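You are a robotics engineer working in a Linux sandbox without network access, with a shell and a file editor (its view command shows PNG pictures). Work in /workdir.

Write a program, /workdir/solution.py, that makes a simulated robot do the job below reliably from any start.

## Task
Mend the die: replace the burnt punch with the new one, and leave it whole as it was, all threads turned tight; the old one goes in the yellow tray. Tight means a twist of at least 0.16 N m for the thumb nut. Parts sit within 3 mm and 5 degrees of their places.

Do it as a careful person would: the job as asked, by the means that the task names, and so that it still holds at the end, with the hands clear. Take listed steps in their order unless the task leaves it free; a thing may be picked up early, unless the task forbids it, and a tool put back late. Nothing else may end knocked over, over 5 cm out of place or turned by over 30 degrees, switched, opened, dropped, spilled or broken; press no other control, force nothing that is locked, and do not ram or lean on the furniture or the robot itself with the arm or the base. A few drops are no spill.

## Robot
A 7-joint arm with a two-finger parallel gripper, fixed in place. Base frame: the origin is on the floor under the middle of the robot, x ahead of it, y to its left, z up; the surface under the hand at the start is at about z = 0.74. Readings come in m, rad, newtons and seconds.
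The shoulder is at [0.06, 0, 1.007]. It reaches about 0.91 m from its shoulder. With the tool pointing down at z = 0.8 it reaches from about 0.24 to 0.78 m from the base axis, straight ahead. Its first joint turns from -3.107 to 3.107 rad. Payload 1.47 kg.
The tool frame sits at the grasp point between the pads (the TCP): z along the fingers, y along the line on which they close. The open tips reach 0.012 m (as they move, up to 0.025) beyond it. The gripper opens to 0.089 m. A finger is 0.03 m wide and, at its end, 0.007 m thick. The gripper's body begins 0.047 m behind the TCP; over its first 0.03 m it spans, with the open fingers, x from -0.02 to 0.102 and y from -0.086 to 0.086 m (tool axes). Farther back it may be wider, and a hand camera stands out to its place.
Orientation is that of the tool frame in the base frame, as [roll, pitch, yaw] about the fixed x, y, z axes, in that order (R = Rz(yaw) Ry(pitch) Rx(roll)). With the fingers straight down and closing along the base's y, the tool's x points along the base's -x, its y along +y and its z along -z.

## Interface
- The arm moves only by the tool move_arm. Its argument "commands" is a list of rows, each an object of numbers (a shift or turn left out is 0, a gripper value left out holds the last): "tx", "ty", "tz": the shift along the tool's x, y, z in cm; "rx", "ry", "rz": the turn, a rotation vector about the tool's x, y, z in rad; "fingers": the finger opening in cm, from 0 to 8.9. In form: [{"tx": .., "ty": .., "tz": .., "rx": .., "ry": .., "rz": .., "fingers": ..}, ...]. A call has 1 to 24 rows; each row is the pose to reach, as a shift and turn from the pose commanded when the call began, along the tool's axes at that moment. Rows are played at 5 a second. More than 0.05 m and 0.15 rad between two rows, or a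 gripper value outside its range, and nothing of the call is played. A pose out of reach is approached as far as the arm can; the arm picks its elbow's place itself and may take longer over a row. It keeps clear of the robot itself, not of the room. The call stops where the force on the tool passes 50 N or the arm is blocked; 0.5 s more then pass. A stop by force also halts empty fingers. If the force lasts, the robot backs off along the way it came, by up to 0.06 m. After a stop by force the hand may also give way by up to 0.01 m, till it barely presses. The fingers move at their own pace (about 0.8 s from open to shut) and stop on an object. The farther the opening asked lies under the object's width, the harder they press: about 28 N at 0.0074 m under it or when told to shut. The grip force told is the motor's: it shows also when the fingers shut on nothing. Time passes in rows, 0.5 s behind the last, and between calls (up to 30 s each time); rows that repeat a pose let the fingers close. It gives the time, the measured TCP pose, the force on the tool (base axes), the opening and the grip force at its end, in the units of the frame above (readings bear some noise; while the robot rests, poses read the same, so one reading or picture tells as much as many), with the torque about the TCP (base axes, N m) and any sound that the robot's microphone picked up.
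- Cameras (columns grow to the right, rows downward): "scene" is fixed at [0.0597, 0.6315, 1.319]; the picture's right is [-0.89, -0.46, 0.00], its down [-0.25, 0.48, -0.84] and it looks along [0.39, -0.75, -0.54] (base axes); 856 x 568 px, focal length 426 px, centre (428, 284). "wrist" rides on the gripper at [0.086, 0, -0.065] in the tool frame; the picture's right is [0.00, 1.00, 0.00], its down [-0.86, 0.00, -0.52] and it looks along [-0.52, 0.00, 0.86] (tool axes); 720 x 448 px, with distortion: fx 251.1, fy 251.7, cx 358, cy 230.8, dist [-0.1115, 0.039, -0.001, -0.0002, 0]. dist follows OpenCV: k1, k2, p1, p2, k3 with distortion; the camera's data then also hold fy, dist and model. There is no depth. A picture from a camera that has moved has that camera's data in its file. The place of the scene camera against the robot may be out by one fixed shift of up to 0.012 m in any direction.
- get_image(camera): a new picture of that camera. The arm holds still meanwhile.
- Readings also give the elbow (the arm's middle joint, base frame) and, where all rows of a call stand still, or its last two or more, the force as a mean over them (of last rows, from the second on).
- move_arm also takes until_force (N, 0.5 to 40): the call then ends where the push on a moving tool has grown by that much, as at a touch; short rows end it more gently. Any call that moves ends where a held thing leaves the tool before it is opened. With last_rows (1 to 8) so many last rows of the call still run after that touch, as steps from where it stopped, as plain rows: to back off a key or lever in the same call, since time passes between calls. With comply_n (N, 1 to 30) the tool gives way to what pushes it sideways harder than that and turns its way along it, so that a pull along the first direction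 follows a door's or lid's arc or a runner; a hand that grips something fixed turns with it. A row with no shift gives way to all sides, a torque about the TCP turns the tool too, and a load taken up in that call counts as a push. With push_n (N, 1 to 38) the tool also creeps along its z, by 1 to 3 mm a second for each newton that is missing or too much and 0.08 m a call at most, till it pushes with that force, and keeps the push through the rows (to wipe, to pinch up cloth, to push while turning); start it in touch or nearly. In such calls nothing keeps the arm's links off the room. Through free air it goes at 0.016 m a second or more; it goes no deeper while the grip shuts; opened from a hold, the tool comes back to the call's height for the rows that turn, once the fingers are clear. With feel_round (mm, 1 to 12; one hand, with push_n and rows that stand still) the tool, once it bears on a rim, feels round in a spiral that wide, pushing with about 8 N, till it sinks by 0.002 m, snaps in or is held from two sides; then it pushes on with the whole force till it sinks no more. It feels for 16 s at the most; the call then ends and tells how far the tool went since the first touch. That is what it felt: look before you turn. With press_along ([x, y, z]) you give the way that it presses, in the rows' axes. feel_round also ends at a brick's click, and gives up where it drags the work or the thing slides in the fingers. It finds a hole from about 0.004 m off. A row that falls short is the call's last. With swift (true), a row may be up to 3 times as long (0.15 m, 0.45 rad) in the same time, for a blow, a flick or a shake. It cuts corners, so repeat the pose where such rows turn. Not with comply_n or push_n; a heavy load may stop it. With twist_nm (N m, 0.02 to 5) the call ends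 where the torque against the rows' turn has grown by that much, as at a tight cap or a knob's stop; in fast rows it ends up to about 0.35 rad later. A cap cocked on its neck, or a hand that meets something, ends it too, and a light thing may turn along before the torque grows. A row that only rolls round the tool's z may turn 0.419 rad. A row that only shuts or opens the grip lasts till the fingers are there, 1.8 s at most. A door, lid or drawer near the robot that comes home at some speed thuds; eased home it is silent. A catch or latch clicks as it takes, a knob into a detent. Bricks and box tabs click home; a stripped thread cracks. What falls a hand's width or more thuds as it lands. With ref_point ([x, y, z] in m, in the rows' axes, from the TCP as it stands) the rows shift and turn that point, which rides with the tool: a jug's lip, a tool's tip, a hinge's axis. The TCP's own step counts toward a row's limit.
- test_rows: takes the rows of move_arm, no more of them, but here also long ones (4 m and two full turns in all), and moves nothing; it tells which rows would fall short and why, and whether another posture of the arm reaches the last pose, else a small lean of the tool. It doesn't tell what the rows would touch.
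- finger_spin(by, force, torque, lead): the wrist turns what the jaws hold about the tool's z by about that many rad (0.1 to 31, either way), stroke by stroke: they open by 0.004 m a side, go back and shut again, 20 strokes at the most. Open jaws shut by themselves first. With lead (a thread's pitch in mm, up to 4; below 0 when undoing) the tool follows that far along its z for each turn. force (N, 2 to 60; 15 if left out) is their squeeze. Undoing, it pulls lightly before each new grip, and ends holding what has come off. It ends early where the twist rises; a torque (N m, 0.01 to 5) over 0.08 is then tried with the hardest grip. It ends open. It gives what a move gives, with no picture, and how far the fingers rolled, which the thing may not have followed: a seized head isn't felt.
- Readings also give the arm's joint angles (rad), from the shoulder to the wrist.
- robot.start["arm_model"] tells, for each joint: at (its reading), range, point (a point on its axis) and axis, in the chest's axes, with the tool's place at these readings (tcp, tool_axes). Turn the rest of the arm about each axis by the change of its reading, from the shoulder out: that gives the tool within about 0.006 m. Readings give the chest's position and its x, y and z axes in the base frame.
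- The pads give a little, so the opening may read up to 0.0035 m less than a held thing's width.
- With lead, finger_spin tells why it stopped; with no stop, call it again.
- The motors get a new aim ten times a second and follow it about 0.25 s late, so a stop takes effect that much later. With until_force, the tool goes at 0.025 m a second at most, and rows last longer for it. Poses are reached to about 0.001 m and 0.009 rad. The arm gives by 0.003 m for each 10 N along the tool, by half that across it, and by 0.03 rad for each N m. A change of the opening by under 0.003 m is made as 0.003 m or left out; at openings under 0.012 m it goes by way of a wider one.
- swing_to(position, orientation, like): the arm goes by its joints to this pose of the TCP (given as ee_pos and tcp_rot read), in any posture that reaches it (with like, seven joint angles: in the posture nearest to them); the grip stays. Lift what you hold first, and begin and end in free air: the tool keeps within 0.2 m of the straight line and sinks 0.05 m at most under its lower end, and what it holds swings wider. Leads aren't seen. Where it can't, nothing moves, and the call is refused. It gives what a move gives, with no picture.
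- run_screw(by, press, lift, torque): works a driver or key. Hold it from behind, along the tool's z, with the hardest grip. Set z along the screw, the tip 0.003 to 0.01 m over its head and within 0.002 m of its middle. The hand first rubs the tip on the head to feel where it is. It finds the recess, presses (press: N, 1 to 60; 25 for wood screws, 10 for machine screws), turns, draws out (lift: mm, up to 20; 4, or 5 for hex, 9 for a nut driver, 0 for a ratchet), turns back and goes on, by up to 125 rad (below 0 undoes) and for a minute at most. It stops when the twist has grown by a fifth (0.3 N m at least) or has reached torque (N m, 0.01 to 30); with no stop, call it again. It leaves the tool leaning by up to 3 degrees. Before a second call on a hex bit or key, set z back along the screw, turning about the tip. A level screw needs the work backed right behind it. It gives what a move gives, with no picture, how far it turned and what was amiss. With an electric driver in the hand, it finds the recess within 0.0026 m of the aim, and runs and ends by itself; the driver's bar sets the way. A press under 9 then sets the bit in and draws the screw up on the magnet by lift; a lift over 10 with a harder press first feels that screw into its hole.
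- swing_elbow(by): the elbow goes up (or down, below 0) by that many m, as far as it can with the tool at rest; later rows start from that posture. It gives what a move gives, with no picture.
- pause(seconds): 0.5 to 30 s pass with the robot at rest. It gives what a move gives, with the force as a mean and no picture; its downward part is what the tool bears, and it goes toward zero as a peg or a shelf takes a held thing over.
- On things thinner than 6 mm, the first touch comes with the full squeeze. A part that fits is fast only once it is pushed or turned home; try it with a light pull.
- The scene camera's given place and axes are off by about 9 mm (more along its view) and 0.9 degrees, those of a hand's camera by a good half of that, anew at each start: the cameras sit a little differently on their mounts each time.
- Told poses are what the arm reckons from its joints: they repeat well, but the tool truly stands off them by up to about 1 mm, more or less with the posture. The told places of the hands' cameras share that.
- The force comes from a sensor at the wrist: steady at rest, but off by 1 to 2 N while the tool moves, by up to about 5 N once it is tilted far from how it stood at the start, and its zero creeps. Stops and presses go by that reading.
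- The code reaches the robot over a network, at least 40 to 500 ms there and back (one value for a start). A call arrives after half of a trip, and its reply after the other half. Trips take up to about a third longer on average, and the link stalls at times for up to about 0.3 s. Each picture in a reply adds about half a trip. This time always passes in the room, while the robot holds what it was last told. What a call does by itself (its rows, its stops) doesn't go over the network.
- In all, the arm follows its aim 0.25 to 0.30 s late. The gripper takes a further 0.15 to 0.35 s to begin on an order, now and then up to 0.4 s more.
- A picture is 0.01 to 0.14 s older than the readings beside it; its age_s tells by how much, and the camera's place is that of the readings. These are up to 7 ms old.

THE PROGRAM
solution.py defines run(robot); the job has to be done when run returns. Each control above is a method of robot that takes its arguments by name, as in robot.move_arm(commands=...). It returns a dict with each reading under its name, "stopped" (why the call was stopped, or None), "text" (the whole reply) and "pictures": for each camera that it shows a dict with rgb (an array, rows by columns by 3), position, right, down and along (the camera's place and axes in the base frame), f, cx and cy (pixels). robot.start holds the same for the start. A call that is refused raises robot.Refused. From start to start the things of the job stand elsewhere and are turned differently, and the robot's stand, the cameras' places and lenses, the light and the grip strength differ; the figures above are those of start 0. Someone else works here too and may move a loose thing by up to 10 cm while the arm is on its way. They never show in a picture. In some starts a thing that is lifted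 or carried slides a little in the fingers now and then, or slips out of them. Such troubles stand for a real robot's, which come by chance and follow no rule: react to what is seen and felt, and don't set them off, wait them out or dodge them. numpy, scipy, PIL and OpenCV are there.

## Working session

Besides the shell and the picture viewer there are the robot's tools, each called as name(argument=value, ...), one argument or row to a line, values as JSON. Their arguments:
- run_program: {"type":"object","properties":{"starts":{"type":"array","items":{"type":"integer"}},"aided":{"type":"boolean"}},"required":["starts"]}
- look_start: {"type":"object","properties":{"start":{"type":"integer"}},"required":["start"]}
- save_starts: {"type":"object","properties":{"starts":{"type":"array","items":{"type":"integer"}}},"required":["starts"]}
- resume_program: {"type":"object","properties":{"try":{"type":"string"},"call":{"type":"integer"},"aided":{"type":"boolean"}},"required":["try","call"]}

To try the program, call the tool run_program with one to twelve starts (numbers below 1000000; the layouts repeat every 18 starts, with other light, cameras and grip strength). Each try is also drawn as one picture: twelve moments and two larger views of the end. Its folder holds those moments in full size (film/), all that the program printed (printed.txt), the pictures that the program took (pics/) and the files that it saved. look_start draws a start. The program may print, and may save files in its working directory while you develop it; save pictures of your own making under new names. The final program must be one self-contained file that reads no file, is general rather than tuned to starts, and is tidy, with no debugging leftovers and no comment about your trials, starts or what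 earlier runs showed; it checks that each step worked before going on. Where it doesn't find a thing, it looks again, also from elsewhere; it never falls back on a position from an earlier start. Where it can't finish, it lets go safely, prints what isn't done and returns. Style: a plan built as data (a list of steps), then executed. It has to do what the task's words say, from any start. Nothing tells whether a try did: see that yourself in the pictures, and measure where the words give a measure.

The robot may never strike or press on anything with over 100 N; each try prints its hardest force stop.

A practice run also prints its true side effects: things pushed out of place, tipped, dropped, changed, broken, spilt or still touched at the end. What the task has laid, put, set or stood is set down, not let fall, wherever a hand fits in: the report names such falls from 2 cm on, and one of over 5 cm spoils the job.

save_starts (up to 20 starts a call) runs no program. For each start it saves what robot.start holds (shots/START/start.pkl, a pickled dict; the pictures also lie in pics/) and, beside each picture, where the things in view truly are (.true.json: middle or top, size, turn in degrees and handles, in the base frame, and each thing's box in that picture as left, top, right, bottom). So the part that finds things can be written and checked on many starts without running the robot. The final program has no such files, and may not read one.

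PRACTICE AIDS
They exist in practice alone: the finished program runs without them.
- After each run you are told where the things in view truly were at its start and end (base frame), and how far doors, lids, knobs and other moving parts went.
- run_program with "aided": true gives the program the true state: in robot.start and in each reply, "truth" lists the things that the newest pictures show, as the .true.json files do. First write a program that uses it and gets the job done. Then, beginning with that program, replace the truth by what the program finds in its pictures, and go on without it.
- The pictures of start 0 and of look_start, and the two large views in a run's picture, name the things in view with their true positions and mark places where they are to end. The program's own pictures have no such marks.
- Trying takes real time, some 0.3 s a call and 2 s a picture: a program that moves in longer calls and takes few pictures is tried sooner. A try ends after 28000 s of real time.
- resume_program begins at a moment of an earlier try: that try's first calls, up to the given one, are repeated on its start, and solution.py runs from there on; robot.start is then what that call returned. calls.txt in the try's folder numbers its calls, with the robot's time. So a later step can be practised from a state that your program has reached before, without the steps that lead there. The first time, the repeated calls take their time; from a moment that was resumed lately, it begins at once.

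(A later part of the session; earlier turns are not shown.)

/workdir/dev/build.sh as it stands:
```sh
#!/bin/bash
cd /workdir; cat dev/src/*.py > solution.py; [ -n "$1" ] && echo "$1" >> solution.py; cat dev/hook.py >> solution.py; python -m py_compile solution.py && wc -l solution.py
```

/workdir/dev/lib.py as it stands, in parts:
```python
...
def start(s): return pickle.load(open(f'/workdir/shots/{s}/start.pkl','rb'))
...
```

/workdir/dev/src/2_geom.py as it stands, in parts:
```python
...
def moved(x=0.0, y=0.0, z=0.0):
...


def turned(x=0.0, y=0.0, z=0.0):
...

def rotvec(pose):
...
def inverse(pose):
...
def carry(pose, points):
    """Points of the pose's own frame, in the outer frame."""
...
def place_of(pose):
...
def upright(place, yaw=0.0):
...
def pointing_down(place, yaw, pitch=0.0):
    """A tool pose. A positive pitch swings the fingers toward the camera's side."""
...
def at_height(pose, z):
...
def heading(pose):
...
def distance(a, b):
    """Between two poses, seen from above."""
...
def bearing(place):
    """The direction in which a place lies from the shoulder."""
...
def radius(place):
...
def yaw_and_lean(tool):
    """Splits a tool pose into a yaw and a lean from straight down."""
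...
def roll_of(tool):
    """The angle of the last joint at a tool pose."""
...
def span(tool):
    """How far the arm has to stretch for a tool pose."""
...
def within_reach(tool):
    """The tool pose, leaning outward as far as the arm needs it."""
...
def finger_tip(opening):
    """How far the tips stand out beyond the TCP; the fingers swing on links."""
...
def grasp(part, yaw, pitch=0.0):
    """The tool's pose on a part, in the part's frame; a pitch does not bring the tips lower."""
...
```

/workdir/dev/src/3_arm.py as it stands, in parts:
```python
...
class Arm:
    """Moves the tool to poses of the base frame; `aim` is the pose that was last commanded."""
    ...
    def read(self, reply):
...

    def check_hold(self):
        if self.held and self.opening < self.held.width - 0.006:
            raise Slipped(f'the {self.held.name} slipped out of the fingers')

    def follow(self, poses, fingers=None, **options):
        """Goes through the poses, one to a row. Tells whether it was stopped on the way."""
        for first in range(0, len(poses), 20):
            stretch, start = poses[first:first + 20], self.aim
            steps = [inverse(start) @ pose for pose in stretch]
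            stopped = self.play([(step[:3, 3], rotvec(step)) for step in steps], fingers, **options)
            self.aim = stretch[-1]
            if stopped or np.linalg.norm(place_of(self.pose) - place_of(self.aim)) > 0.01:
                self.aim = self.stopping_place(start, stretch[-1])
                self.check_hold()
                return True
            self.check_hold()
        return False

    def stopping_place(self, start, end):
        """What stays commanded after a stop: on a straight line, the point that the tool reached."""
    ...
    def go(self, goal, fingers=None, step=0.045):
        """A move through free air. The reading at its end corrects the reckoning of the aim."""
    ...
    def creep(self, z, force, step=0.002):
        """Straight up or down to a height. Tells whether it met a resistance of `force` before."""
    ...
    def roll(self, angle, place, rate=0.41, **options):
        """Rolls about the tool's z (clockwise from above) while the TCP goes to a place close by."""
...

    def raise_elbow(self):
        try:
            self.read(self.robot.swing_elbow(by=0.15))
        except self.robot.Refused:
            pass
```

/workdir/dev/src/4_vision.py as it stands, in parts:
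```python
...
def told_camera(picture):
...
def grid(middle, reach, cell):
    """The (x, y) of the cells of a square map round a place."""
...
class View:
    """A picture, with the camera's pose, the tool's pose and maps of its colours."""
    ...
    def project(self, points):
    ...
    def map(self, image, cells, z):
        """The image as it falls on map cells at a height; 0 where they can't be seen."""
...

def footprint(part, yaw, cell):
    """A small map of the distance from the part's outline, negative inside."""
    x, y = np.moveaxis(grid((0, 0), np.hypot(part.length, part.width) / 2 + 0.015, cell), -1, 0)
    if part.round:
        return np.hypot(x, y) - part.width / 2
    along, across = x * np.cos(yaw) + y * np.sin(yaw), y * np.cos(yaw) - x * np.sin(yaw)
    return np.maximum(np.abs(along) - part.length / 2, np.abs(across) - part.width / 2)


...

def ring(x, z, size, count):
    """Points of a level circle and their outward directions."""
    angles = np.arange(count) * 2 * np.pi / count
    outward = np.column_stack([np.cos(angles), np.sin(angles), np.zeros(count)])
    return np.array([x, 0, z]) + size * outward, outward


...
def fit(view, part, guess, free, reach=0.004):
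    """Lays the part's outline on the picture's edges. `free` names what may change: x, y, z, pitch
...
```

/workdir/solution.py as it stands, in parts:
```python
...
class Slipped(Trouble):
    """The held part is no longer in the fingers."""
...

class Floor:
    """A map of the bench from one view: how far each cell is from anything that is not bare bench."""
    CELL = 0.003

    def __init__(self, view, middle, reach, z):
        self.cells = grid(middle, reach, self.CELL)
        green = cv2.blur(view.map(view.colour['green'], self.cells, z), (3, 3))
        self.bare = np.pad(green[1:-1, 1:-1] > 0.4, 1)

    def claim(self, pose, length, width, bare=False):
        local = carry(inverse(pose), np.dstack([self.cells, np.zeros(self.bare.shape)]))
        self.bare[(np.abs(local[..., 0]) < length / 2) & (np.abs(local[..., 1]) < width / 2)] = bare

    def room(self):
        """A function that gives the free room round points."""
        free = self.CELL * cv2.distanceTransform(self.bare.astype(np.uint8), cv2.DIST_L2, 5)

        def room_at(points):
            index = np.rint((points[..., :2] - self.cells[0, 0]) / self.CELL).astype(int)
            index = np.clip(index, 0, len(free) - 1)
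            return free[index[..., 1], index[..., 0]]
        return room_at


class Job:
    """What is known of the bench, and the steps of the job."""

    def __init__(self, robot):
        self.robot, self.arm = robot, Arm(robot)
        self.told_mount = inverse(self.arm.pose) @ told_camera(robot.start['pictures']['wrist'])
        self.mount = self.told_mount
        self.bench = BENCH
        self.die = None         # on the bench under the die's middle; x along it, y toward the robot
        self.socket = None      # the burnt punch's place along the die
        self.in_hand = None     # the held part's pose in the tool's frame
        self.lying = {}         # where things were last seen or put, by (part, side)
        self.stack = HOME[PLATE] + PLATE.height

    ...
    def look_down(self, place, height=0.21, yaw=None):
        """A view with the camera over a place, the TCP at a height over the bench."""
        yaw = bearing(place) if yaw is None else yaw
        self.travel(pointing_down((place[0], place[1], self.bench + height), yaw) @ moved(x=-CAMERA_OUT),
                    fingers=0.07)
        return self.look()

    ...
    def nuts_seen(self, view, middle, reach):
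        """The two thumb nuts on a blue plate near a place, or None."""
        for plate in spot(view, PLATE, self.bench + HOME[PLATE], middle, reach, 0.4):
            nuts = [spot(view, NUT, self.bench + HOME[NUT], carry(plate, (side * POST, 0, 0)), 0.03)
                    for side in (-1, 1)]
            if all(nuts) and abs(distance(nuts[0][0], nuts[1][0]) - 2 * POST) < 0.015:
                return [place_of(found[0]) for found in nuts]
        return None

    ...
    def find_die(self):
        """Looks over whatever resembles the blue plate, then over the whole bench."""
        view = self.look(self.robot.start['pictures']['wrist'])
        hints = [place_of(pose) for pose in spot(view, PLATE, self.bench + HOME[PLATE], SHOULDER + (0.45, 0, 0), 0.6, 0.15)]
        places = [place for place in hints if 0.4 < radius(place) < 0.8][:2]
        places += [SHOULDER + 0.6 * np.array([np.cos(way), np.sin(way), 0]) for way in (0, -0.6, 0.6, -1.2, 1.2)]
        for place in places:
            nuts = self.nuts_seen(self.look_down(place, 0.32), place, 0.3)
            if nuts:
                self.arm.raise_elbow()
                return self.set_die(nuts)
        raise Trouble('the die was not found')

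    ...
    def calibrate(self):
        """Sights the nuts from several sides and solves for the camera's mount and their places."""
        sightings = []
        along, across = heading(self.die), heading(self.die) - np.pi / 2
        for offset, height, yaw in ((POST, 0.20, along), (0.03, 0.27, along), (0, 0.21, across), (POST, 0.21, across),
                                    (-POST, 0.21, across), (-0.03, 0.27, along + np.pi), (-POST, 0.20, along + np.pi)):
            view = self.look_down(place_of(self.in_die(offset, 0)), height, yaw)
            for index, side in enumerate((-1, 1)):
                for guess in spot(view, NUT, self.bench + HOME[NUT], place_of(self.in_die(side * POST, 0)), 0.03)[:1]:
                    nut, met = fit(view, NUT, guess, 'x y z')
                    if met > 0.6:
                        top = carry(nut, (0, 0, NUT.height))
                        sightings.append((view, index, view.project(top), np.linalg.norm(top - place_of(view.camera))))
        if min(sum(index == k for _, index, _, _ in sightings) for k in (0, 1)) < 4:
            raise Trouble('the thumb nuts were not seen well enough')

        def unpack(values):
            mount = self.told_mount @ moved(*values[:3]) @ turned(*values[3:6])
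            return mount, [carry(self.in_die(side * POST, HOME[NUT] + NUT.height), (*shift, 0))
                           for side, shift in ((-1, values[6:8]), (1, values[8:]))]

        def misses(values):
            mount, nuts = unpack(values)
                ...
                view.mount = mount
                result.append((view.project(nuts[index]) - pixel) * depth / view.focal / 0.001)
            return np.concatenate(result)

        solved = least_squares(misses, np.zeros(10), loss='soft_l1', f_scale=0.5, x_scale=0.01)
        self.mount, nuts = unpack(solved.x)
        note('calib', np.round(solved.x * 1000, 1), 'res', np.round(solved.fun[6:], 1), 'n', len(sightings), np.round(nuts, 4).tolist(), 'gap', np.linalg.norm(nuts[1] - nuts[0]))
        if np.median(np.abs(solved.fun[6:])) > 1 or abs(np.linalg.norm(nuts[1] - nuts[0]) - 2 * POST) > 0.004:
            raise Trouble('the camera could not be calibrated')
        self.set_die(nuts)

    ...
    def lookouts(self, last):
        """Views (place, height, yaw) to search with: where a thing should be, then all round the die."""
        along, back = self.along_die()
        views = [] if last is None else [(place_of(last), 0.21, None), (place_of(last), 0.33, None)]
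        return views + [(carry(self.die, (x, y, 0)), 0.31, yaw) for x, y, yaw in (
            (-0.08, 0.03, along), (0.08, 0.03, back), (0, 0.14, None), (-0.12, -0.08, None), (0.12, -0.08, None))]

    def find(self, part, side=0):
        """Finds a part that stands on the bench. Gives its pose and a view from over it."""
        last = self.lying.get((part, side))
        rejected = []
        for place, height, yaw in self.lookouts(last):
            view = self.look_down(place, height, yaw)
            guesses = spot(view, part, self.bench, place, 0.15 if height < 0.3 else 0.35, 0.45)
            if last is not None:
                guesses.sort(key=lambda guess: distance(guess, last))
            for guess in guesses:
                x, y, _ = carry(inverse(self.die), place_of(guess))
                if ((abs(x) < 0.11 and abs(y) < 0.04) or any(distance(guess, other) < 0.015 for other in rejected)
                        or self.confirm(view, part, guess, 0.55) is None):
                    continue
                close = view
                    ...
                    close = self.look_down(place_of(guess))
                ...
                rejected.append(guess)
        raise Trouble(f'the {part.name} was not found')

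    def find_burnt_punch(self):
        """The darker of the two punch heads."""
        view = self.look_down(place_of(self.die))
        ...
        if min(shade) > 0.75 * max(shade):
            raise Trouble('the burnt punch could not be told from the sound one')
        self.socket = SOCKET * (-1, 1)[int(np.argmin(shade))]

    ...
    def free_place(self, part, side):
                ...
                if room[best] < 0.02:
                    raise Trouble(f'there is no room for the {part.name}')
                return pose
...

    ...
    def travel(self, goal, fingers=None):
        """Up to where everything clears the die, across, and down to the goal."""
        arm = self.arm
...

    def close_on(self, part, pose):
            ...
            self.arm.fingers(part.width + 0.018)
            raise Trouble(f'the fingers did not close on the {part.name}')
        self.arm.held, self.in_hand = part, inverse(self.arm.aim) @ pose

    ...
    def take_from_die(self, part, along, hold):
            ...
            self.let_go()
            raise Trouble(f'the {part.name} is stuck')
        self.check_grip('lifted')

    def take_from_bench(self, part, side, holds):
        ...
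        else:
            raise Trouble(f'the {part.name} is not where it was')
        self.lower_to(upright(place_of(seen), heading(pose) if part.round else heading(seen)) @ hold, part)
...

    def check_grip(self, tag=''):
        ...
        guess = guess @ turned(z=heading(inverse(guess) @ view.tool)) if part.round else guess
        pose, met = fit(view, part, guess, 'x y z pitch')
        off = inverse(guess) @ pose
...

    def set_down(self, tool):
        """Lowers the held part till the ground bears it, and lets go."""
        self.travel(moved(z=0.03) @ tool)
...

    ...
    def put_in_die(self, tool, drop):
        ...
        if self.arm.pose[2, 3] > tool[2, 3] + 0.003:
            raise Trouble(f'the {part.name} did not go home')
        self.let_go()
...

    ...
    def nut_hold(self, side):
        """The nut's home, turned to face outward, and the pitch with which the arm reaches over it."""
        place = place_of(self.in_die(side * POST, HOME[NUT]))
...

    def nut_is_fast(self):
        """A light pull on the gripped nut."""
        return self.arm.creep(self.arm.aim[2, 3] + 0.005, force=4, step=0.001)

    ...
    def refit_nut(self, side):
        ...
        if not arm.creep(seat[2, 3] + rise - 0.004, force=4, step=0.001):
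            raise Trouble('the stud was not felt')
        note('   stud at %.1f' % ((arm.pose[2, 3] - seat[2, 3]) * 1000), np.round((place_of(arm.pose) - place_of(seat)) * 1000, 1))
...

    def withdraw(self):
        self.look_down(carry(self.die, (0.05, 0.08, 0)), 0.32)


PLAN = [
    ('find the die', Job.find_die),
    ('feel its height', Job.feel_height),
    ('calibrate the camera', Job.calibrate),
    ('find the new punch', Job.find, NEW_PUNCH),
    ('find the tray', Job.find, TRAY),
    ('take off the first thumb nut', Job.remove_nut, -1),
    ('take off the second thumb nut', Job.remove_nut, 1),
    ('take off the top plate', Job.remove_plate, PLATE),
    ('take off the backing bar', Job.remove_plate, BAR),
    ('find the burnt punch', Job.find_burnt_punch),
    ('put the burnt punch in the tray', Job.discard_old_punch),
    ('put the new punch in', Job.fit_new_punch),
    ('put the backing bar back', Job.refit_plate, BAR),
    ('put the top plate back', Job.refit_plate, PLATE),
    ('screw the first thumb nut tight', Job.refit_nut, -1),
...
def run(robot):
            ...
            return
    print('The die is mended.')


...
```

View /workdir/runs/016_start6/film.png

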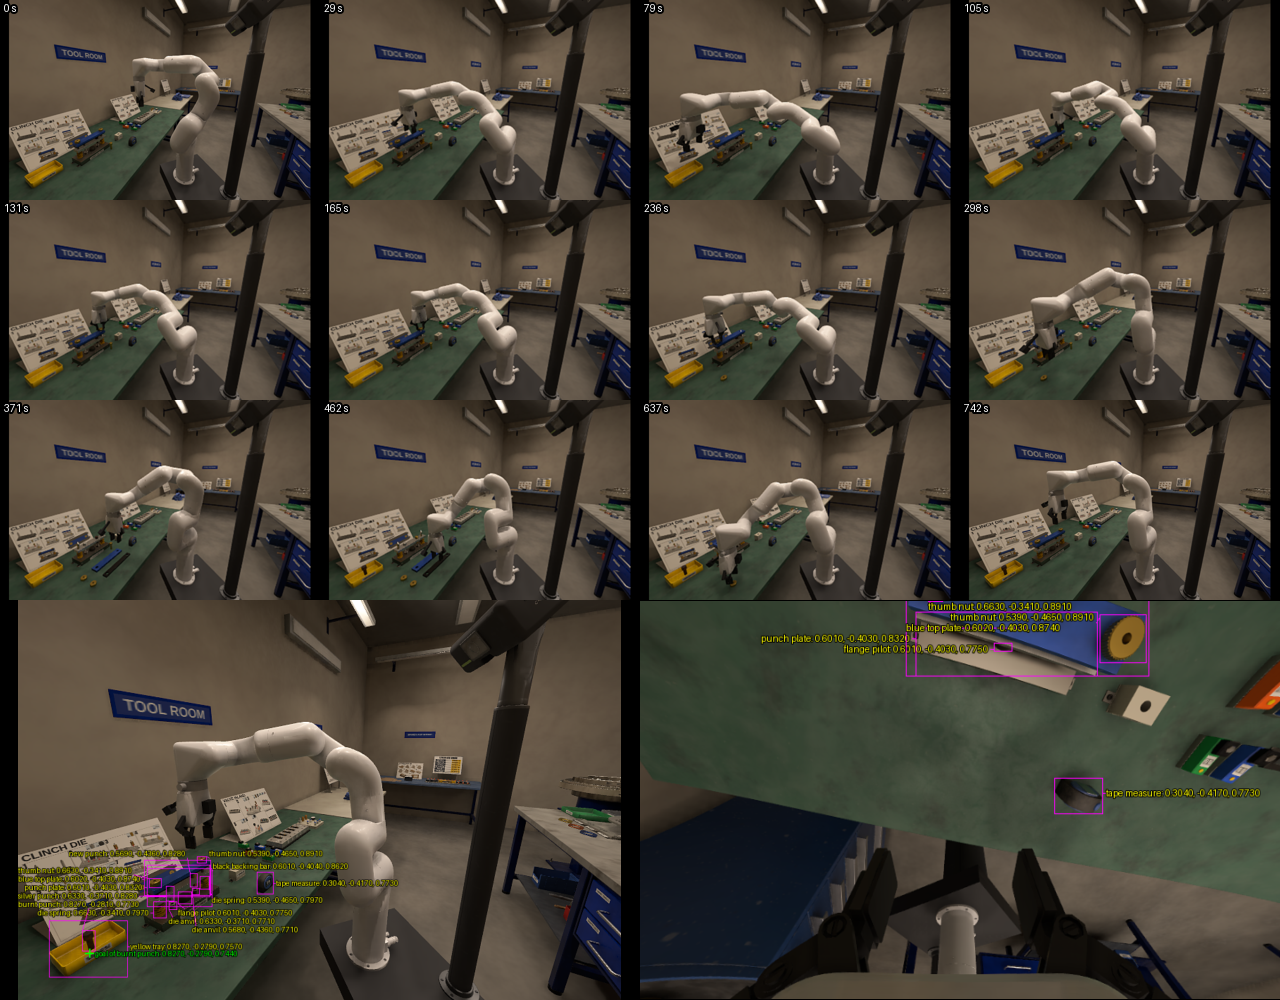

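```bash
cd /workdir/dev; mkdir -p old; cp -r src old/src_v1
cat > src/1_head.py <<'E'
"""Mend the clinch die: its burnt punch goes into the yellow tray and the new one takes its place.

The job is the list PLAN at the end of this file. Things are found with the hand camera, which is
first calibrated on the die's two thumb nuts. A step that fails is begun again from what is then
seen. Lengths are in m, angles in rad, forces in N.
"""
from dataclasses import dataclass, replace

import cv2
import numpy as np
from scipy.optimize import least_squares
from scipy.spatial.transform import Rotation


# ---------------------------------------------------------------- the things and the robot

@dataclass(frozen=True)
class Part:
    """A loose thing. Its frame stands at the middle of its foot, x along its length, z up."""
    name: str
    colour: str
    length: float
    width: float
    height: float
    grip: float = 0.0       # height of the TCP over its foot when it is taken
    seat: float = 0.0       # height of its foot over the bench when it is in the die
    along: float = 0.0      # its place along the die
    holes: tuple = ()       # (x, radius) of each hole in the top face
    chamfer: float = 0.0
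    shank: float = 0.0      # length of a punch's shank
    sharp: bool = True      # whether its outline shows well enough to be measured

    @property
    def round(self):
        return self.length == self.width


POST = 0.088                # from the die's middle to each guide post with its stud
SOCKET = 0.046              # from the die's middle to each punch
HEAD = 0.018                # height of a punch's head and of a nut
SHANK_RADIUS = 0.006
POST_HOLES = ((-POST, 0.0085), (POST, 0.0085))
NUT = Part('thumb nut', 'gold', 0.032, 0.032, HEAD, 0.027, 0.142, holes=((0.0, 0.004),), chamfer=0.0009)
RIGHT_NUT = replace(NUT, name='right thumb nut', along=-POST)
LEFT_NUT = replace(NUT, name='left thumb nut', along=POST)
PLATE = Part('top plate', 'blue', 0.216, 0.048, 0.014, 0.0245, 0.127, holes=POST_HOLES)
BAR = Part('backing bar', 'black', 0.216, 0.032, 0.010, 0.0265, 0.117, holes=POST_HOLES)
NEW_PUNCH = Part('new punch', 'gold', 0.022, 0.022, 0.058, 0.068, 0.059, chamfer=0.0004, shank=0.040)
OLD_PUNCH = replace(NEW_PUNCH, name='burnt punch', colour='black', sharp=False)
TRAY = Part('yellow tray', 'yellow', 0.140, 0.100, 0.035)
TRAY_FLOOR = 0.004

PUNCH_PLATE_TOP, STUD_TOP, DIE_TOP = 0.099, 0.1495, 0.160       # over the bench
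THREAD_LEAD = 0.00125 / (2 * np.pi)                             # m per rad
TIGHT = 0.28                                                    # N m; 0.16 is asked for
# Where each part is laid aside if there is room, in the die's frame; none is carried over another.
BERTHS = {PLATE: (0, 0.23), BAR: (0, 0.145), RIGHT_NUT: (0.17, 0.24), LEFT_NUT: (0.17, 0.16),
          NEW_PUNCH: (-0.17, 0.14), OLD_PUNCH: (0.24, 0.14)}

BENCH = 0.74                # roughly; the true height is felt
SHOULDER = np.array([0.06, 0.0, 1.007])
WRIST_BACK, WRIST_ASIDE = 0.2469, 0.076     # the wrist's joint, seen from the TCP
SPAN = 0.640                # shoulder to wrist, with the elbow not quite straight
MAX_ROLL = 2.65             # of the last joint, either way
CAMERA_OUT = 0.086          # along the tool's x
FINGER_TIP, FINGER_HALF = 0.025, 0.015
PAD_DEPTH = 0.018           # from the TCP to where the pads bear on a part
RIGHTING_PITCH = 0.9        # of the hold from which a fallen part can be stood up
ATTEMPTS = 6


class Trouble(Exception):
    """A step has not worked."""


E
python - <<'E'
p='src/2_geom.py'; s=open(p).read()
s=s.rstrip('\n')+'''


def on_its_side(part):
    """The shape of a round part that has fallen over, and the part's own frame in that shape's."""
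    shape = replace(part, length=HEAD, height=part.width / 2, grip=FINGER_TIP + 0.0015, holes=(), sharp=False)
    foot = SHANK_RADIUS if part.shank else part.width / 2
    slope = np.arctan2(part.width / 2 - foot, part.shank)
    return shape, moved(x=HEAD / 2 - part.height, z=foot) @ turned(y=np.pi / 2 - slope)


def spun(pose, count):
    """The pose in so many turns about its own z."""
    return [pose @ turned(z=2 * np.pi * k / count) for k in range(count)]


def hand_points(opening):
    """Points on the outside of the hand, in the tool's frame, and the gap that each should keep."""
    half = 0.06 + 0.3 * opening
    points = [(x, y, -0.047) for x in np.linspace(-0.02, 0.102, 9) for y in np.linspace(-half, half, 11)]
    points += [(0.11, y, -0.075) for y in (-0.04, 0, 0.04)]
    points += [(0.045 * np.cos(a), 0.06 * np.sin(a), z) for a in np.arange(12) * np.pi / 6 for z in (-0.077, -0.12, -0.17)]
    for z, thickness in ((finger_tip(opening), 0.008), (0.0, 0.014), (-0.015, 0.025), (-0.03, 0.04)):
        points += [(x, side * (opening / 2 + y), z)
                   for x in (-FINGER_HALF, 0, FINGER_HALF) for side in (-1, 1) for y in (0, thickness)]
    points = np.array(points)
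    return points, np.interp(-points[:, 2], (-0.02, 0.047), (0.0, 0.014))


'''
open(p,'w').write(s)

p='src/3_arm.py'; s=open(p).read()
s=s.replace('''    def check_hold(self):
        if self.held and self.opening < self.held.width - 0.006:
            raise Slipped(f'the {self.held.name} slipped out of the fingers')
''','''    def has_lost_hold(self):
        return self.held is not None and self.opening < self.held.width - 0.006
''')
s=s.replace('''            self.aim = stretch[-1]
            if stopped or np.linalg.norm(place_of(self.pose) - place_of(self.aim)) > 0.01:
                self.aim = self.stopping_place(start, stretch[-1])
                self.check_hold()
                return True
            self.check_hold()
        return False
''','''            stopped = stopped or np.linalg.norm(place_of(self.pose) - place_of(stretch[-1])) > 0.01
            self.aim = self.stopping_place(start, stretch[-1]) if stopped else stretch[-1]
            if self.has_lost_hold():
                raise Trouble(f'the {self.held.name} slipped out of the fingers')
            if stopped:
                return True
        return False
''')
a=s.index('    def raise_elbow')
s=s[:a]+'''    def unwind(self):
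        """Brings the elbow back over the middle; it drifts sideways as the tool goes about."""
        like = [bearing(place_of(self.aim)), 0.3, 0.0, 1.7, 0.0, 1.2, roll_of(self.aim)]
        try:
            self.read(self.robot.swing_to(
                position=place_of(self.aim).tolist(), like=[float(angle) for angle in like],
                orientation=Rotation.from_matrix(self.aim[:3, :3]).as_euler('xyz').tolist()))
        except self.robot.Refused:
            return
        self.aim = self.pose


'''
open(p,'w').write(s)

p='src/4_vision.py'; s=open(p).read()
a=s.index('def footprint'); b=s.index('def ring')
s=s[:a]+'''def footprint(shape, yaw, cell):
    """A small map of the distance from the shape's outline, negative inside."""
    tail = 0.0 if shape.round else shape.shank
    x, y = np.moveaxis(grid((0, 0), np.hypot(shape.length, shape.width) / 2 + tail + 0.015, cell), -1, 0)
    if shape.round:
        return np.hypot(x, y) - shape.width / 2
    along, across = x * np.cos(yaw) + y * np.sin(yaw), y * np.cos(yaw) - x * np.sin(yaw)
    gap = np.maximum(np.abs(along) - shape.length / 2, np.abs(across) - shape.width / 2)
    if tail:
        gap = np.minimum(gap, np.maximum(np.abs(along + (tail + shape.length / 2) / 2) - (tail + shape.length / 2) / 2,
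                                         np.abs(across) - SHANK_RADIUS))
    return gap


def spot(view, shape, foot, middle, reach, least):
    """Poses near a place where the view has a patch of the shape's colour and outline, with their
    scores, best first."""
    cell = max(0.0015 if shape.length < 0.1 else 0.003, reach / (200 if shape.round else 100))
    cells = grid(middle, reach + shape.length / 2 + shape.shank + 0.015, cell)
    colour = view.map(view.colour[shape.colour], cells, foot + shape.height)
    yaws = [0.0] if shape.round else np.arange(90 if shape.shank else 45) * np.pi / 45
    scores = []
    for yaw in yaws:
        gap = footprint(shape, yaw, cell)
        inside, around = gap < -0.002, (gap > 0.002) & (gap < 0.012)
        kernel = (inside / inside.sum() - around / around.sum()).astype(np.float32)
        scores.append(cv2.filter2D(colour, -1, kernel, borderType=cv2.BORDER_CONSTANT))
    score, best_yaw = np.max(scores, 0), np.argmax(scores, 0)
    score[np.linalg.norm(cells - middle[:2], axis=-1) > reach] = 0
    found = []
    while score.max() > least and len(found) < 10:
        peak = np.unravel_index(score.argmax(), score.shape)
        found.append((upright((*cells[peak], foot), yaws[best_yaw[peak]]), score[peak]))
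        score[np.linalg.norm(cells - cells[peak], axis=-1) < 0.7 * (shape.length + shape.shank)] = 0
    return found


'''+s[b:]
s=s.rstrip('\n')+'''


class Floor:
    """A map of the bench from one view: how far each cell is from anything that is not bare bench."""
    CELL = 0.003

    def __init__(self, view, middle, reach, z):
        self.cells = grid(middle, reach, self.CELL)
        green = cv2.blur(view.map(view.colour['green'], self.cells, z), (3, 3))
        self.bare = np.pad(green[1:-1, 1:-1] > 0.4, 1)

    def claim(self, pose, length, width, bare=False):
        local = carry(inverse(pose), np.dstack([self.cells, np.zeros(self.bare.shape)]))
        self.bare[(np.abs(local[..., 0]) < length / 2) & (np.abs(local[..., 1]) < width / 2)] = bare

    def room(self):
        """A function that gives the free room round points."""
        free = self.CELL * cv2.distanceTransform(self.bare.astype(np.uint8), cv2.DIST_L2, 5)

        def room_at(points):
            index = np.rint((points[..., :2] - self.cells[0, 0]) / self.CELL).astype(int)
            index = np.clip(index, 0, len(free) - 1)
            return free[index[..., 1], index[..., 0]]
        return room_at


@dataclass
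class Sighting:
    """A part as it was seen: the shape of its posture, that shape's pose, and how sure this is."""
    shape: Part
    pose: np.ndarray
    view: View = None
    score: float = 0.0


'''
open(p,'w').write(s)
E
cat > src/5_job.py <<'E'
# ---------------------------------------------------------------- the job

class Job:
    """What is known of the bench, and the steps of the job."""

    def __init__(self, robot):
        self.robot, self.arm = robot, Arm(robot)
        self.told_mount = inverse(self.arm.pose) @ told_camera(robot.start['pictures']['wrist'])
        self.mount = self.told_mount
        self.bench = BENCH
        self.die = None         # on the bench under the die's middle; x along it, y toward the robot
        self.socket = None      # the burnt punch's place along the die
        self.fitted = {RIGHT_NUT, LEFT_NUT, PLATE, BAR, OLD_PUNCH}
        self.last = {}          # where each loose part was last seen, put or lost
        self.berth = {}         # a place on the bench for each part
        self.in_hand = None     # the held part's pose in the tool's frame
        self.as_taken = None    # that pose when it was gripped, and what the camera made of it

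    def in_die(self, along, height):
        return self.die @ moved(x=along, z=height)

    def home(self, part):
        return self.in_die(self.socket if part.shank else part.along, part.seat)

    def over_die(self, pose):
        x, y, _ = carry(inverse(self.die), place_of(pose))
        return abs(x) < 0.11 and abs(y) < 0.035

    # ------------------------------------------------------------ moving about

    def travel(self, goal, fingers=None):
        """Up to where everything clears the die, across, and down to the goal."""
        arm = self.arm
        clear = self.bench + DIE_TOP + 0.018 + (arm.held.grip if arm.held else FINGER_TIP)
        if abs(arm.joints[2]) > (1.5 if arm.held else 0.7):
            arm.go(at_height(arm.aim, max(arm.aim[2, 3], clear + 0.07)))
            arm.unwind()
        elif arm.aim[2, 3] < clear - 0.003:
            arm.go(at_height(arm.aim, clear))
        arm.go(at_height(goal, max(clear, goal[2, 3])), fingers)
        if goal[2, 3] < clear:
            arm.go(goal)

    def look(self, picture=None):
        picture = picture or self.robot.get_image(camera='wrist')['pictures']['wrist']
        return View(picture, self.told_mount, self.mount, self.arm.opening)

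    def look_down(self, place, height=0.21, yaw=None):
        """A view with the camera over a place, the TCP at a height over the bench."""
        yaw = bearing(place) if yaw is None else yaw
        self.travel(pointing_down((place[0], place[1], self.bench + height), yaw) @ moved(x=-CAMERA_OUT),
                    fingers=None if self.arm.held else 0.07)
        return self.look()

    def touch(self, along, height):
        """The true height of a face of the die, felt with the fingertips."""
        tool = pointing_down(place_of(self.in_die(along, height + FINGER_TIP + 0.015)), heading(self.die))
        tool = within_reach(min(spun(tool, 2), key=lambda tool: abs(roll_of(tool))) @ moved(z=FINGER_TIP))
        self.travel(tool @ moved(z=-FINGER_TIP), fingers=0.018)
        if not self.arm.creep(self.arm.aim[2, 3] - 0.035, force=4):
            raise Trouble('the top of the die was not felt')
        return self.arm.pose[2, 3] - finger_tip(self.arm.opening)

    # ------------------------------------------------------------ finding the die

    def nuts_seen(self, view, middle, reach):
        """The two thumb nuts on a blue plate near a place, or None."""
        for plate, _ in spot(view, PLATE, self.bench + PLATE.seat, middle, reach, 0.4):
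            nuts = [spot(view, NUT, self.bench + NUT.seat, carry(plate, (along, 0, 0)), 0.03, 0.5)
                    for along in (-POST, POST)]
            if all(nuts) and abs(distance(nuts[0][0][0], nuts[1][0][0]) - 2 * POST) < 0.015:
                return [place_of(found[0][0]) for found in nuts]
        return None

    def set_die(self, nuts):
        middle, way = (nuts[0] + nuts[1]) / 2, nuts[1] - nuts[0]
        yaw = np.arctan2(way[1], way[0])
        if np.sin(yaw - bearing(middle)) < 0:
            yaw += np.pi
        self.die = upright((middle[0], middle[1], self.bench), yaw)

    def find_die(self):
        """Looks over whatever resembles the blue plate, then over the whole bench."""
        view = self.look(self.robot.start['pictures']['wrist'])
        hints = spot(view, PLATE, self.bench + PLATE.seat, SHOULDER + (0.45, 0, 0), 0.6, 0.15)
        places = [place_of(pose) for pose, _ in hints if 0.4 < radius(place_of(pose)) < 0.8][:2]
        places += [SHOULDER + 0.6 * np.array([np.cos(way), np.sin(way), 0]) for way in (0, -0.6, 0.6, -1.2, 1.2)]
        for place in places:
            nuts = self.nuts_seen(self.look_down(place, 0.32), place, 0.3)
            if nuts:
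                return self.set_die(nuts)
        raise Trouble('the die was not found')

    def feel_height(self):
        top = PLATE.seat + PLATE.height
        self.bench = self.touch(0, top) - top
        self.die = at_height(self.die, self.bench)

    def calibrate(self):
        """Sights the nuts from several sides and solves for the camera's mount and their places."""
        nuts, sightings = (RIGHT_NUT, LEFT_NUT), []
        for along, height, turn in ((POST, 0.20, 0), (0.03, 0.27, 0), (0, 0.21, 1), (POST, 0.21, 1),
                                    (-POST, 0.21, 1), (-0.03, 0.27, 2), (-POST, 0.20, 2)):
            view = self.look_down(place_of(self.in_die(along, 0)), height, heading(self.die) - turn * np.pi / 2)
            for nut in nuts:
                for guess, _ in spot(view, nut, self.bench + nut.seat, place_of(self.home(nut)), 0.03, 0.5)[:1]:
                    pose, met = fit(view, nut, guess, 'x y z')
                    if met > 0.55:
                        top = carry(pose, (0, 0, nut.height))
                        sightings.append((view, nut, view.project(top), np.linalg.norm(top - place_of(view.camera))))
        if min(sum(seen is nut for _, seen, _, _ in sightings) for nut in nuts) < 3:
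            raise Trouble('the thumb nuts were not seen well enough')

        def unpack(values):
            tops = {nut: carry(self.home(nut), (*shift, nut.height)) for nut, shift in zip(nuts, (values[6:8], values[8:]))}
            return self.told_mount @ moved(*values[:3]) @ turned(*values[3:6]), tops

        def misses(values):
            mount, tops = unpack(values)
            result = [values[:3] / 0.03, values[3:6] / 0.05]
            for view, nut, pixel, depth in sightings:
                view.mount = mount
                result.append((view.project(tops[nut]) - pixel) * depth / view.focal / 0.001)
            return np.concatenate(result)

        solved = least_squares(misses, np.zeros(10), loss='soft_l1', f_scale=0.5, x_scale=0.01)
        self.mount, tops = unpack(solved.x)
        self.set_die(list(tops.values()))
        if (np.median(np.abs(solved.fun[6:])) > 0.7
                or abs(np.linalg.norm(tops[LEFT_NUT] - tops[RIGHT_NUT]) - 2 * POST) > 0.003):
            raise Trouble('the camera could not be calibrated')

    def find_burnt_punch(self):
        """The darker of the two punch heads."""
        view = self.look_down(place_of(self.die))
        shade = {along: np.median(view.map(view.brightness, grid(place_of(self.in_die(along, 0)), 0.005, 0.001),
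                                           self.bench + BAR.seat)) for along in (-SOCKET, SOCKET)}
        if min(shade.values()) > 0.75 * max(shade.values()):
            raise Trouble('the burnt punch could not be told from the sound one')
        self.socket = min(shade, key=shade.get)

    # ------------------------------------------------------------ finding loose parts

    def postures(self, part):
        """The ways in which a part may lie: shape, height of its foot, and what is unknown of its pose."""
        level, tilted = ('x y', 'x y z') if part.round else ('x y yaw', 'x y z roll pitch yaw')
        postures = [(part, 0.0, level)]
        if part in self.last and part is not TRAY:
            stack = max([PUNCH_PLATE_TOP] + [layer.seat + layer.height for layer in self.fitted & {BAR, PLATE}])
            postures += [(part, foot, tilted) for foot in (part.seat, stack if part.round else STUD_TOP)]
            if part.round:
                postures += [(on_its_side(part)[0], foot, level) for foot in (0.0, stack)]
            else:
                postures += [(part, (part.seat + STUD_TOP) / 2, tilted), (part, 0.01, tilted)]
        return postures

    def sight(self, view, part, postures, middle, reach, least):
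        """What the view shows of a part near a place, the surest sighting first."""
        others = [self.home(nut) for nut in self.fitted & {RIGHT_NUT, LEFT_NUT}]
        others += [pose for other, pose in self.last.items() if other is not part and other.colour == part.colour]
        sightings = []
        for rank, (shape, foot, free) in enumerate(postures):
            for pose, score in spot(view, shape, self.bench + foot, middle, reach, 0.4 if shape.sharp else least):
                if self.over_die(pose) != (foot > 0.03) or any(distance(pose, other) < 0.015 for other in others):
                    continue
                if shape.sharp:
                    pose, met = fit(view, shape, pose, free, 0.008 if 'pitch' in free else 0.004)
                    if met < least:
                        continue
                    score = 1 + met + 0.2 * (rank == 0)
                sightings.append(Sighting(shape, pose, view, score))
        return sorted(sightings, key=lambda sighting: -sighting.score)

    @staticmethod
    def has_hole(seen):
        """Tells a nut, or a picture of one, from the head of a punch."""
        face = seen.view.map(seen.view.colour['gold'] * seen.view.brightness,
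                             grid(place_of(seen.pose), 0.004, 0.001), seen.pose[2, 3] + seen.shape.height)
        return face.min() <= 0.5 * np.median(face)

    def lookouts(self, last):
        """Views (place, height, yaw) to search with: where a thing should be, then all round the die."""
        along = heading(self.die)
        views = [] if last is None else [(place_of(last), 0.21, None), (place_of(last), 0.33, None)]
        return views + [(carry(self.die, (x, y, 0)), 0.31, yaw) for x, y, yaw in (
            (-0.08, 0.03, along), (0.08, 0.03, along + np.pi), (0, 0.14, None), (-0.12, -0.08, None), (0.12, -0.08, None))]

    def find(self, part):
        """Searches for a loose part and measures it from straight over it."""
        last, postures, tried = self.last.get(part), self.postures(part), []
        for place, height, yaw in self.lookouts(last):
            view = self.look_down(place, height, yaw)
            hints = self.sight(view, part, postures, place, 0.15 if height < 0.3 else 0.35, 0.5)
            if last is not None:
                hints.sort(key=lambda hint: distance(hint.pose, last) - 0.1 * hint.score)
            for hint in hints[:4]:
                if any(distance(hint.pose, other) < 0.015 for other in tried):
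                    continue
                close = view
                if height > 0.3 or self.over_die(hint.pose) or np.linalg.norm((place_of(hint.pose) - place)[:2]) > 0.03:
                    close = self.look_down(place_of(hint.pose), 0.21 + 0.5 * (hint.pose[2, 3] - self.bench))
                for seen in self.sight(close, part, postures, place_of(hint.pose), 0.04, 0.65):
                    if not (seen.shape is NEW_PUNCH and self.has_hole(seen)):
                        self.last[part] = seen.pose
                        return seen
                tried.append(hint.pose)
        raise Trouble(f'the {part.name} was not found')

    def free_place(self, part):
        """A bare place in front of the die. Room is left for the plates that have yet to come off."""
        view = self.look_down(carry(self.die, (0.05, 0.12, 0)), 0.30)
        floor = Floor(view, carry(self.die, (0.05, 0.2, 0)), 0.36, self.bench)
        places = carry(self.die, [(x, y, 0) for x in np.arange(-0.24, 0.32, 0.01) for y in np.arange(0.135, 0.34, 0.005)])
        for other in [plate for plate in (PLATE, BAR) if plate in self.fitted and part is not PLATE
                      and plate is not part] + [part]:
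            spine = np.outer(np.linspace(-0.5, 0.5, 9) * (other.length - other.width), self.die[:3, 0])
            room = floor.room()(places[:, None] + spine).min(1) - other.width / 2
            room[(radius(places) < 0.29) | (radius(places) > 0.66)] = 0
            astray = np.linalg.norm(places - carry(self.die, (*BERTHS[other], 0)), axis=1)
            best = np.argmax(np.minimum(room, 0.045) - 0.08 * astray)
            pose = upright(places[best], heading(self.die))
            floor.claim(pose, other.length, other.width)
        if room[best] < 0.02:
            raise Trouble(f'there is no room for the {part.name}')
        self.berth[part] = pose

    # ------------------------------------------------------------ choosing holds

    def crowding(self, tool, opening):
        """By how much the hand comes too close to the die as it now stands."""
        points, gaps = hand_points(opening)
        local = np.abs(carry(inverse(self.die) @ tool, points))
        boxes = [(0, 0.125, 0.04, 0.03), (0, 0.108, 0.024, PUNCH_PLATE_TOP),
                 (SOCKET, 0.009, 0.009, BAR.seat), (POST, 0.012, 0.012, DIE_TOP)]
        boxes += [(0, layer.length / 2, layer.width / 2, layer.seat + layer.height) for layer in self.fitted & {BAR, PLATE}]
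        worst = 0.0
        for x, *half in boxes:
            outside = np.abs(local - (x, 0, 0)) - half
            gap = np.linalg.norm(np.maximum(outside, 0), axis=1) + np.minimum(outside.max(1), 0)
            worst = max(worst, np.max(gaps - gap))
        return worst

    def strain(self, tool, opening):
        """How poor a tool pose is. Over 1 it is out of reach or too close to the die."""
        lean = yaw_and_lean(tool)[1]
        way = bearing(place_of(tool))
        return (300 * max(0, span(moved(z=0.045) @ tool) - SPAN) + 200 * self.crowding(tool, opening)
                + 0.05 * abs(roll_of(tool)) + 10 * max(0, abs(roll_of(tool)) - MAX_ROLL)
                + 0.3 * abs(lean @ (np.cos(way), np.sin(way), 0)))

    def best_hold(self, seen, pitches, goals=()):
        """The handiest hold on a sighted part that also suits one of the goals, or None."""
        shape, opening = seen.shape, seen.shape.width + 0.018
        points, room = hand_points(opening)[0], None
        if seen.view is not None:
            floor = Floor(seen.view, place_of(seen.pose), 0.16, self.bench)
            floor.claim(seen.pose, 1.3 * shape.length, 1.3 * shape.width, bare=True)
            room = floor.room()
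        options = []
        for pitch in pitches:
            arrival = min([self.strain(goal @ grasp(shape, 0, pitch), opening) for goal in goals], default=0)
            for pose in spun(seen.pose, 24 if shape.round and room else 2):
                tool = pose @ grasp(shape, 0, pitch)
                strain = self.strain(tool, opening)
                if max(strain, arrival) < 1:
                    cost = strain + arrival + abs(pitch) - 2 * (self.righted(shape, inverse(tool) @ seen.pose) is not None)
                    low = carry(tool, points)[carry(tool, points)[:, 2] < self.bench + 0.08]
                    if room and len(low):
                        cost += 100 * np.mean(np.maximum(0, 0.015 - room(low)))
                    options.append((cost, tool))
        return min(options, key=lambda option: option[0])[1] if options else None

    @staticmethod
    def righted(shape, in_hand):
        """For a fallen part so held, its own frame in the tool's if it can be stood up; else None."""
        if shape.length != HEAD:
            return None
        part = replace(shape, length=shape.width, height=HEAD + shape.shank)
        own = in_hand @ on_its_side(part)[1]
        return own if own[2, 2] < -np.cos(0.75) else None

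    # ------------------------------------------------------------ handling

    def lower_to(self, tool):
        self.arm.go(at_height(tool, self.arm.aim[2, 3]))
        if self.arm.creep(tool[2, 3], force=5, step=0.004) and self.arm.pose[2, 3] > tool[2, 3] + 0.003:
            raise Trouble('the fingers met something on their way down')

    def grip(self, part):
        self.arm.fingers(0)
        if abs(self.arm.opening - part.width) > 0.003:
            self.arm.fingers(part.width + 0.018)
            raise Trouble(f'the fingers did not close on the {part.name}')
        self.arm.held = part

    def release(self, gap=0.014):
        part, self.arm.held = self.arm.held, None
        self.arm.fingers(part.width + gap)

    def sight_hold(self):
        """The held part's pose in the tool's frame as the camera makes it out, or None."""
        part = self.arm.held
        if not part.sharp or self.in_hand[2, 2] > -np.cos(0.5):
            return None
        view = self.look()
        pose, met = max((fit(view, part, view.tool @ moved(z=sag) @ self.in_hand, 'x y z pitch')
                         for sag in (0, 0.004, 0.008)), key=lambda result: result[1])
        return inverse(view.tool) @ pose if met > 0.55 else None

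    def note_hold(self, in_hand):
        self.in_hand = in_hand
        self.as_taken = in_hand, self.sight_hold()

    def has_slid(self):
        """Compares the held part with how it looked when it was gripped, and corrects `in_hand`."""
        in_hand, first = self.as_taken
        now = None if first is None else self.sight_hold()
        if now is None:
            return False
        top = (0, 0, self.arm.held.height)
        fresh = in_hand @ inverse(first) @ now
        shift, turn = carry(fresh, top) - carry(self.in_hand, top), rotvec(inverse(self.in_hand) @ fresh)
        sight = carry(self.in_hand, top) - place_of(self.mount)
        aside = np.linalg.norm(np.cross(shift, sight / np.linalg.norm(sight)))
        if aside < 0.001 and np.linalg.norm(shift) < 0.004 and np.linalg.norm(turn) < 0.04:
            return False
        self.in_hand = fresh
        return True

    def take(self, part, seen, tool):
        """Grips a sighted part and draws it straight up."""
        arm, shape, pose = self.arm, seen.shape, seen.pose
        self.travel(moved(z=0.04) @ tool, fingers=shape.width + 0.018)
        if seen.view is not None:
            foot = pose[2, 3] - self.bench
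            if not spot(self.look(), shape, self.bench + foot, place_of(pose), 0.005, 0.3):
                raise Trouble(f'the {part.name} is not where it was')
        self.lower_to(tool)
        self.grip(part)
        in_hand = inverse(arm.aim) @ pose
        self.note_hold(in_hand @ turned(z=heading(inverse(in_hand))) if shape.round else in_hand)
        self.fitted.discard(part)
        if arm.creep(tool[2, 3] + (0.042 if self.over_die(pose) else 0.015), force=20, step=0.005):
            arm.creep(tool[2, 3], force=20)
            self.release()
            self.last[part] = pose
            raise Trouble(f'the {part.name} is stuck')

    def drag(self, seen):
        """Draws a part that lies too close to the die away from it, under the fingertips."""
        x, y, _ = carry(inverse(self.die), place_of(seen.pose))
        away = self.die[:3, :3] @ (x - np.clip(x, -POST, POST), y, 0)
        top = carry(seen.pose, (0, 0, seen.shape.height * (2 if seen.shape.length == HEAD else 1)))
        tool = min((pointing_down(top, yaw, pitch) @ moved(z=-FINGER_TIP)
                    for yaw in np.arange(24) * np.pi / 12 for pitch in (0, -0.15, -0.3)),
                   key=lambda tool: self.strain(tool, 0.0) + np.linalg.norm(yaw_and_lean(tool)[1]))
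        if self.over_die(seen.pose) or self.strain(tool, 0.0) > 2:
            raise Trouble(f'the {seen.shape.name} lies where the hand cannot get at it')
        self.travel(moved(z=0.02) @ tool, fingers=0.0)
        self.arm.creep(tool[2, 3] - 0.01, force=10)
        self.arm.go(moved(*(0.05 * away / np.linalg.norm(away))) @ self.arm.aim, step=0.008)

    def fetch(self, part, goals, pitches=(0.0,)):
        """Picks a part up from wherever it is, in a hold that suits one of the goals. A part that
        lies badly is first brought to a free place and stood up."""
        for _ in range(ATTEMPTS):
            seen = Sighting(part, self.home(part)) if part in self.fitted else self.find(part)
            tool = self.best_hold(seen, pitches, goals) if seen.shape is part else None
            if tool is not None:
                if seen.pose[2, 3] < self.bench + 0.002 and part not in self.berth:
                    self.berth[part] = seen.pose
                return self.take(part, seen, tool)
            tool = self.best_hold(seen, np.linspace(-0.3, RIGHTING_PITCH, 9) if part.round else pitches)
            if tool is None:
                self.drag(seen)
            else:
                self.free_place(part)
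                self.take(part, seen, tool)
                self.lay_aside(seen.shape)
        raise Trouble(f'no hold was found on the {part.name}')

    def bring(self, goals, above):
        """Takes the held part to a height over the handiest goal. Gives the tool's pose at that goal."""
        arm = self.arm
        goal = min(goals, key=lambda goal: self.strain(goal @ inverse(self.in_hand), arm.held.width + 0.014)
                   + 0.1 * abs(roll_of(goal @ inverse(self.in_hand)) - roll_of(arm.aim)) + 10 * distance(goal, goals[0]))
        self.travel(moved(z=above + 0.012) @ goal @ inverse(self.in_hand))
        if self.has_slid():
            arm.go(moved(z=above + 0.012) @ goal @ inverse(self.in_hand))
        return goal @ inverse(self.in_hand)

    def set_down(self, tool):
        """Lowers the held part till the ground bears it, and lets go."""
        arm = self.arm
        if not (arm.creep(tool[2, 3] + 0.008, force=4, step=0.004) or arm.creep(tool[2, 3] - 0.015, force=4)):
            raise Trouble(f'the {arm.held.name} found no ground')
        self.last[arm.held] = upright(place_of(at_height(tool @ self.in_hand, self.bench)))
        self.release()
        arm.go(moved(z=0.035) @ arm.aim, step=0.02)

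    def berth_poses(self, part):
        return spun(self.berth[part], 12 if part.round else 2)

    def lay_aside(self, shape=None):
        """Sets the held part down at its berth. A fallen one is stood up if the hold allows it, and
        else laid so that the next hold will."""
        part = self.arm.held
        goals = self.berth_poses(part)
        if shape is not None and shape is not part:
            own = self.righted(shape, self.in_hand)
            if own is None:
                goals.sort(key=lambda goal: self.strain(goal @ grasp(shape, np.pi, RIGHTING_PITCH), 0.04)
                           + self.strain(goal @ inverse(self.in_hand), 0.04))
                goals = goals[:1]
            else:
                self.in_hand = own
        self.set_down(self.bring(goals, 0.015))

    def recover(self):
        """After a step that failed: notes where a part was lost, or lays aside the one still held."""
        part = self.arm.held
        if self.arm.has_lost_hold():
            self.last[part], self.arm.held = self.arm.pose, None
        elif part in self.fitted:
            self.release()
        elif part is not None:
            if part not in self.berth:
                self.free_place(part)
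            self.lay_aside()

    # ------------------------------------------------------------ the plates and the punches

    def take_off(self, part):
        self.free_place(part)
        if part.along and part in self.fitted:
            self.unscrew(part)
        else:
            self.fetch(part, self.berth_poses(part))
        self.lay_aside()

    def put_in(self, part):
        """Lowers a plate over the posts, or the new punch into its socket."""
        arm, goals = self.arm, spun(self.home(part), 2)
        self.fetch(part, goals, np.arange(-0.2, 0.41, 0.05) if part.round else (0.0,))
        above = (PUNCH_PLATE_TOP if part.round else STUD_TOP) - part.seat
        tool = self.bring(goals, above)
        for _ in range(2):
            arm.creep(tool[2, 3] - 0.004, force=8)
            if arm.pose[2, 3] < tool[2, 3] + 0.003:
                break
            arm.creep(tool[2, 3] + above + 0.012, force=20, step=0.005)
            tool = self.bring([tool @ self.in_hand], above)
        else:
            raise Trouble(f'the {part.name} did not go home')
        self.release()
        self.fitted.add(part)
        self.last.pop(part)
        arm.go(moved(z=0.035) @ arm.aim, step=0.02)

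    def in_tray(self, tray):
        """Whether something dark of a punch's size shows in the tray."""
        cells = grid(place_of(tray.pose), 0.08, 0.001)
        local = np.abs(carry(inverse(tray.pose), np.dstack([cells, np.zeros(cells.shape[:2])])))
        inner = (local[..., 0] < TRAY.length / 2 - 0.004) & (local[..., 1] < TRAY.width / 2 - 0.004)
        return np.sum(tray.view.map(tray.view.colour['black'], cells, self.bench + TRAY.height) * inner) > 200

    def discard_old_punch(self):
        tray = self.find(TRAY)
        if OLD_PUNCH not in self.fitted and self.in_tray(tray):
            return
        goals = [upright(carry(tray.pose, (x, y, TRAY_FLOOR)), bearing(place_of(tray.pose)) + turn)
                 for x, y in ((0, 0), (-0.025, 0), (0.025, 0), (0, -0.012), (0, 0.012)) for turn in np.arange(-4, 5) * 0.3]
        self.fetch(OLD_PUNCH, goals, np.arange(0, 0.61, 0.05))
        tool = self.bring(goals, TRAY.height)
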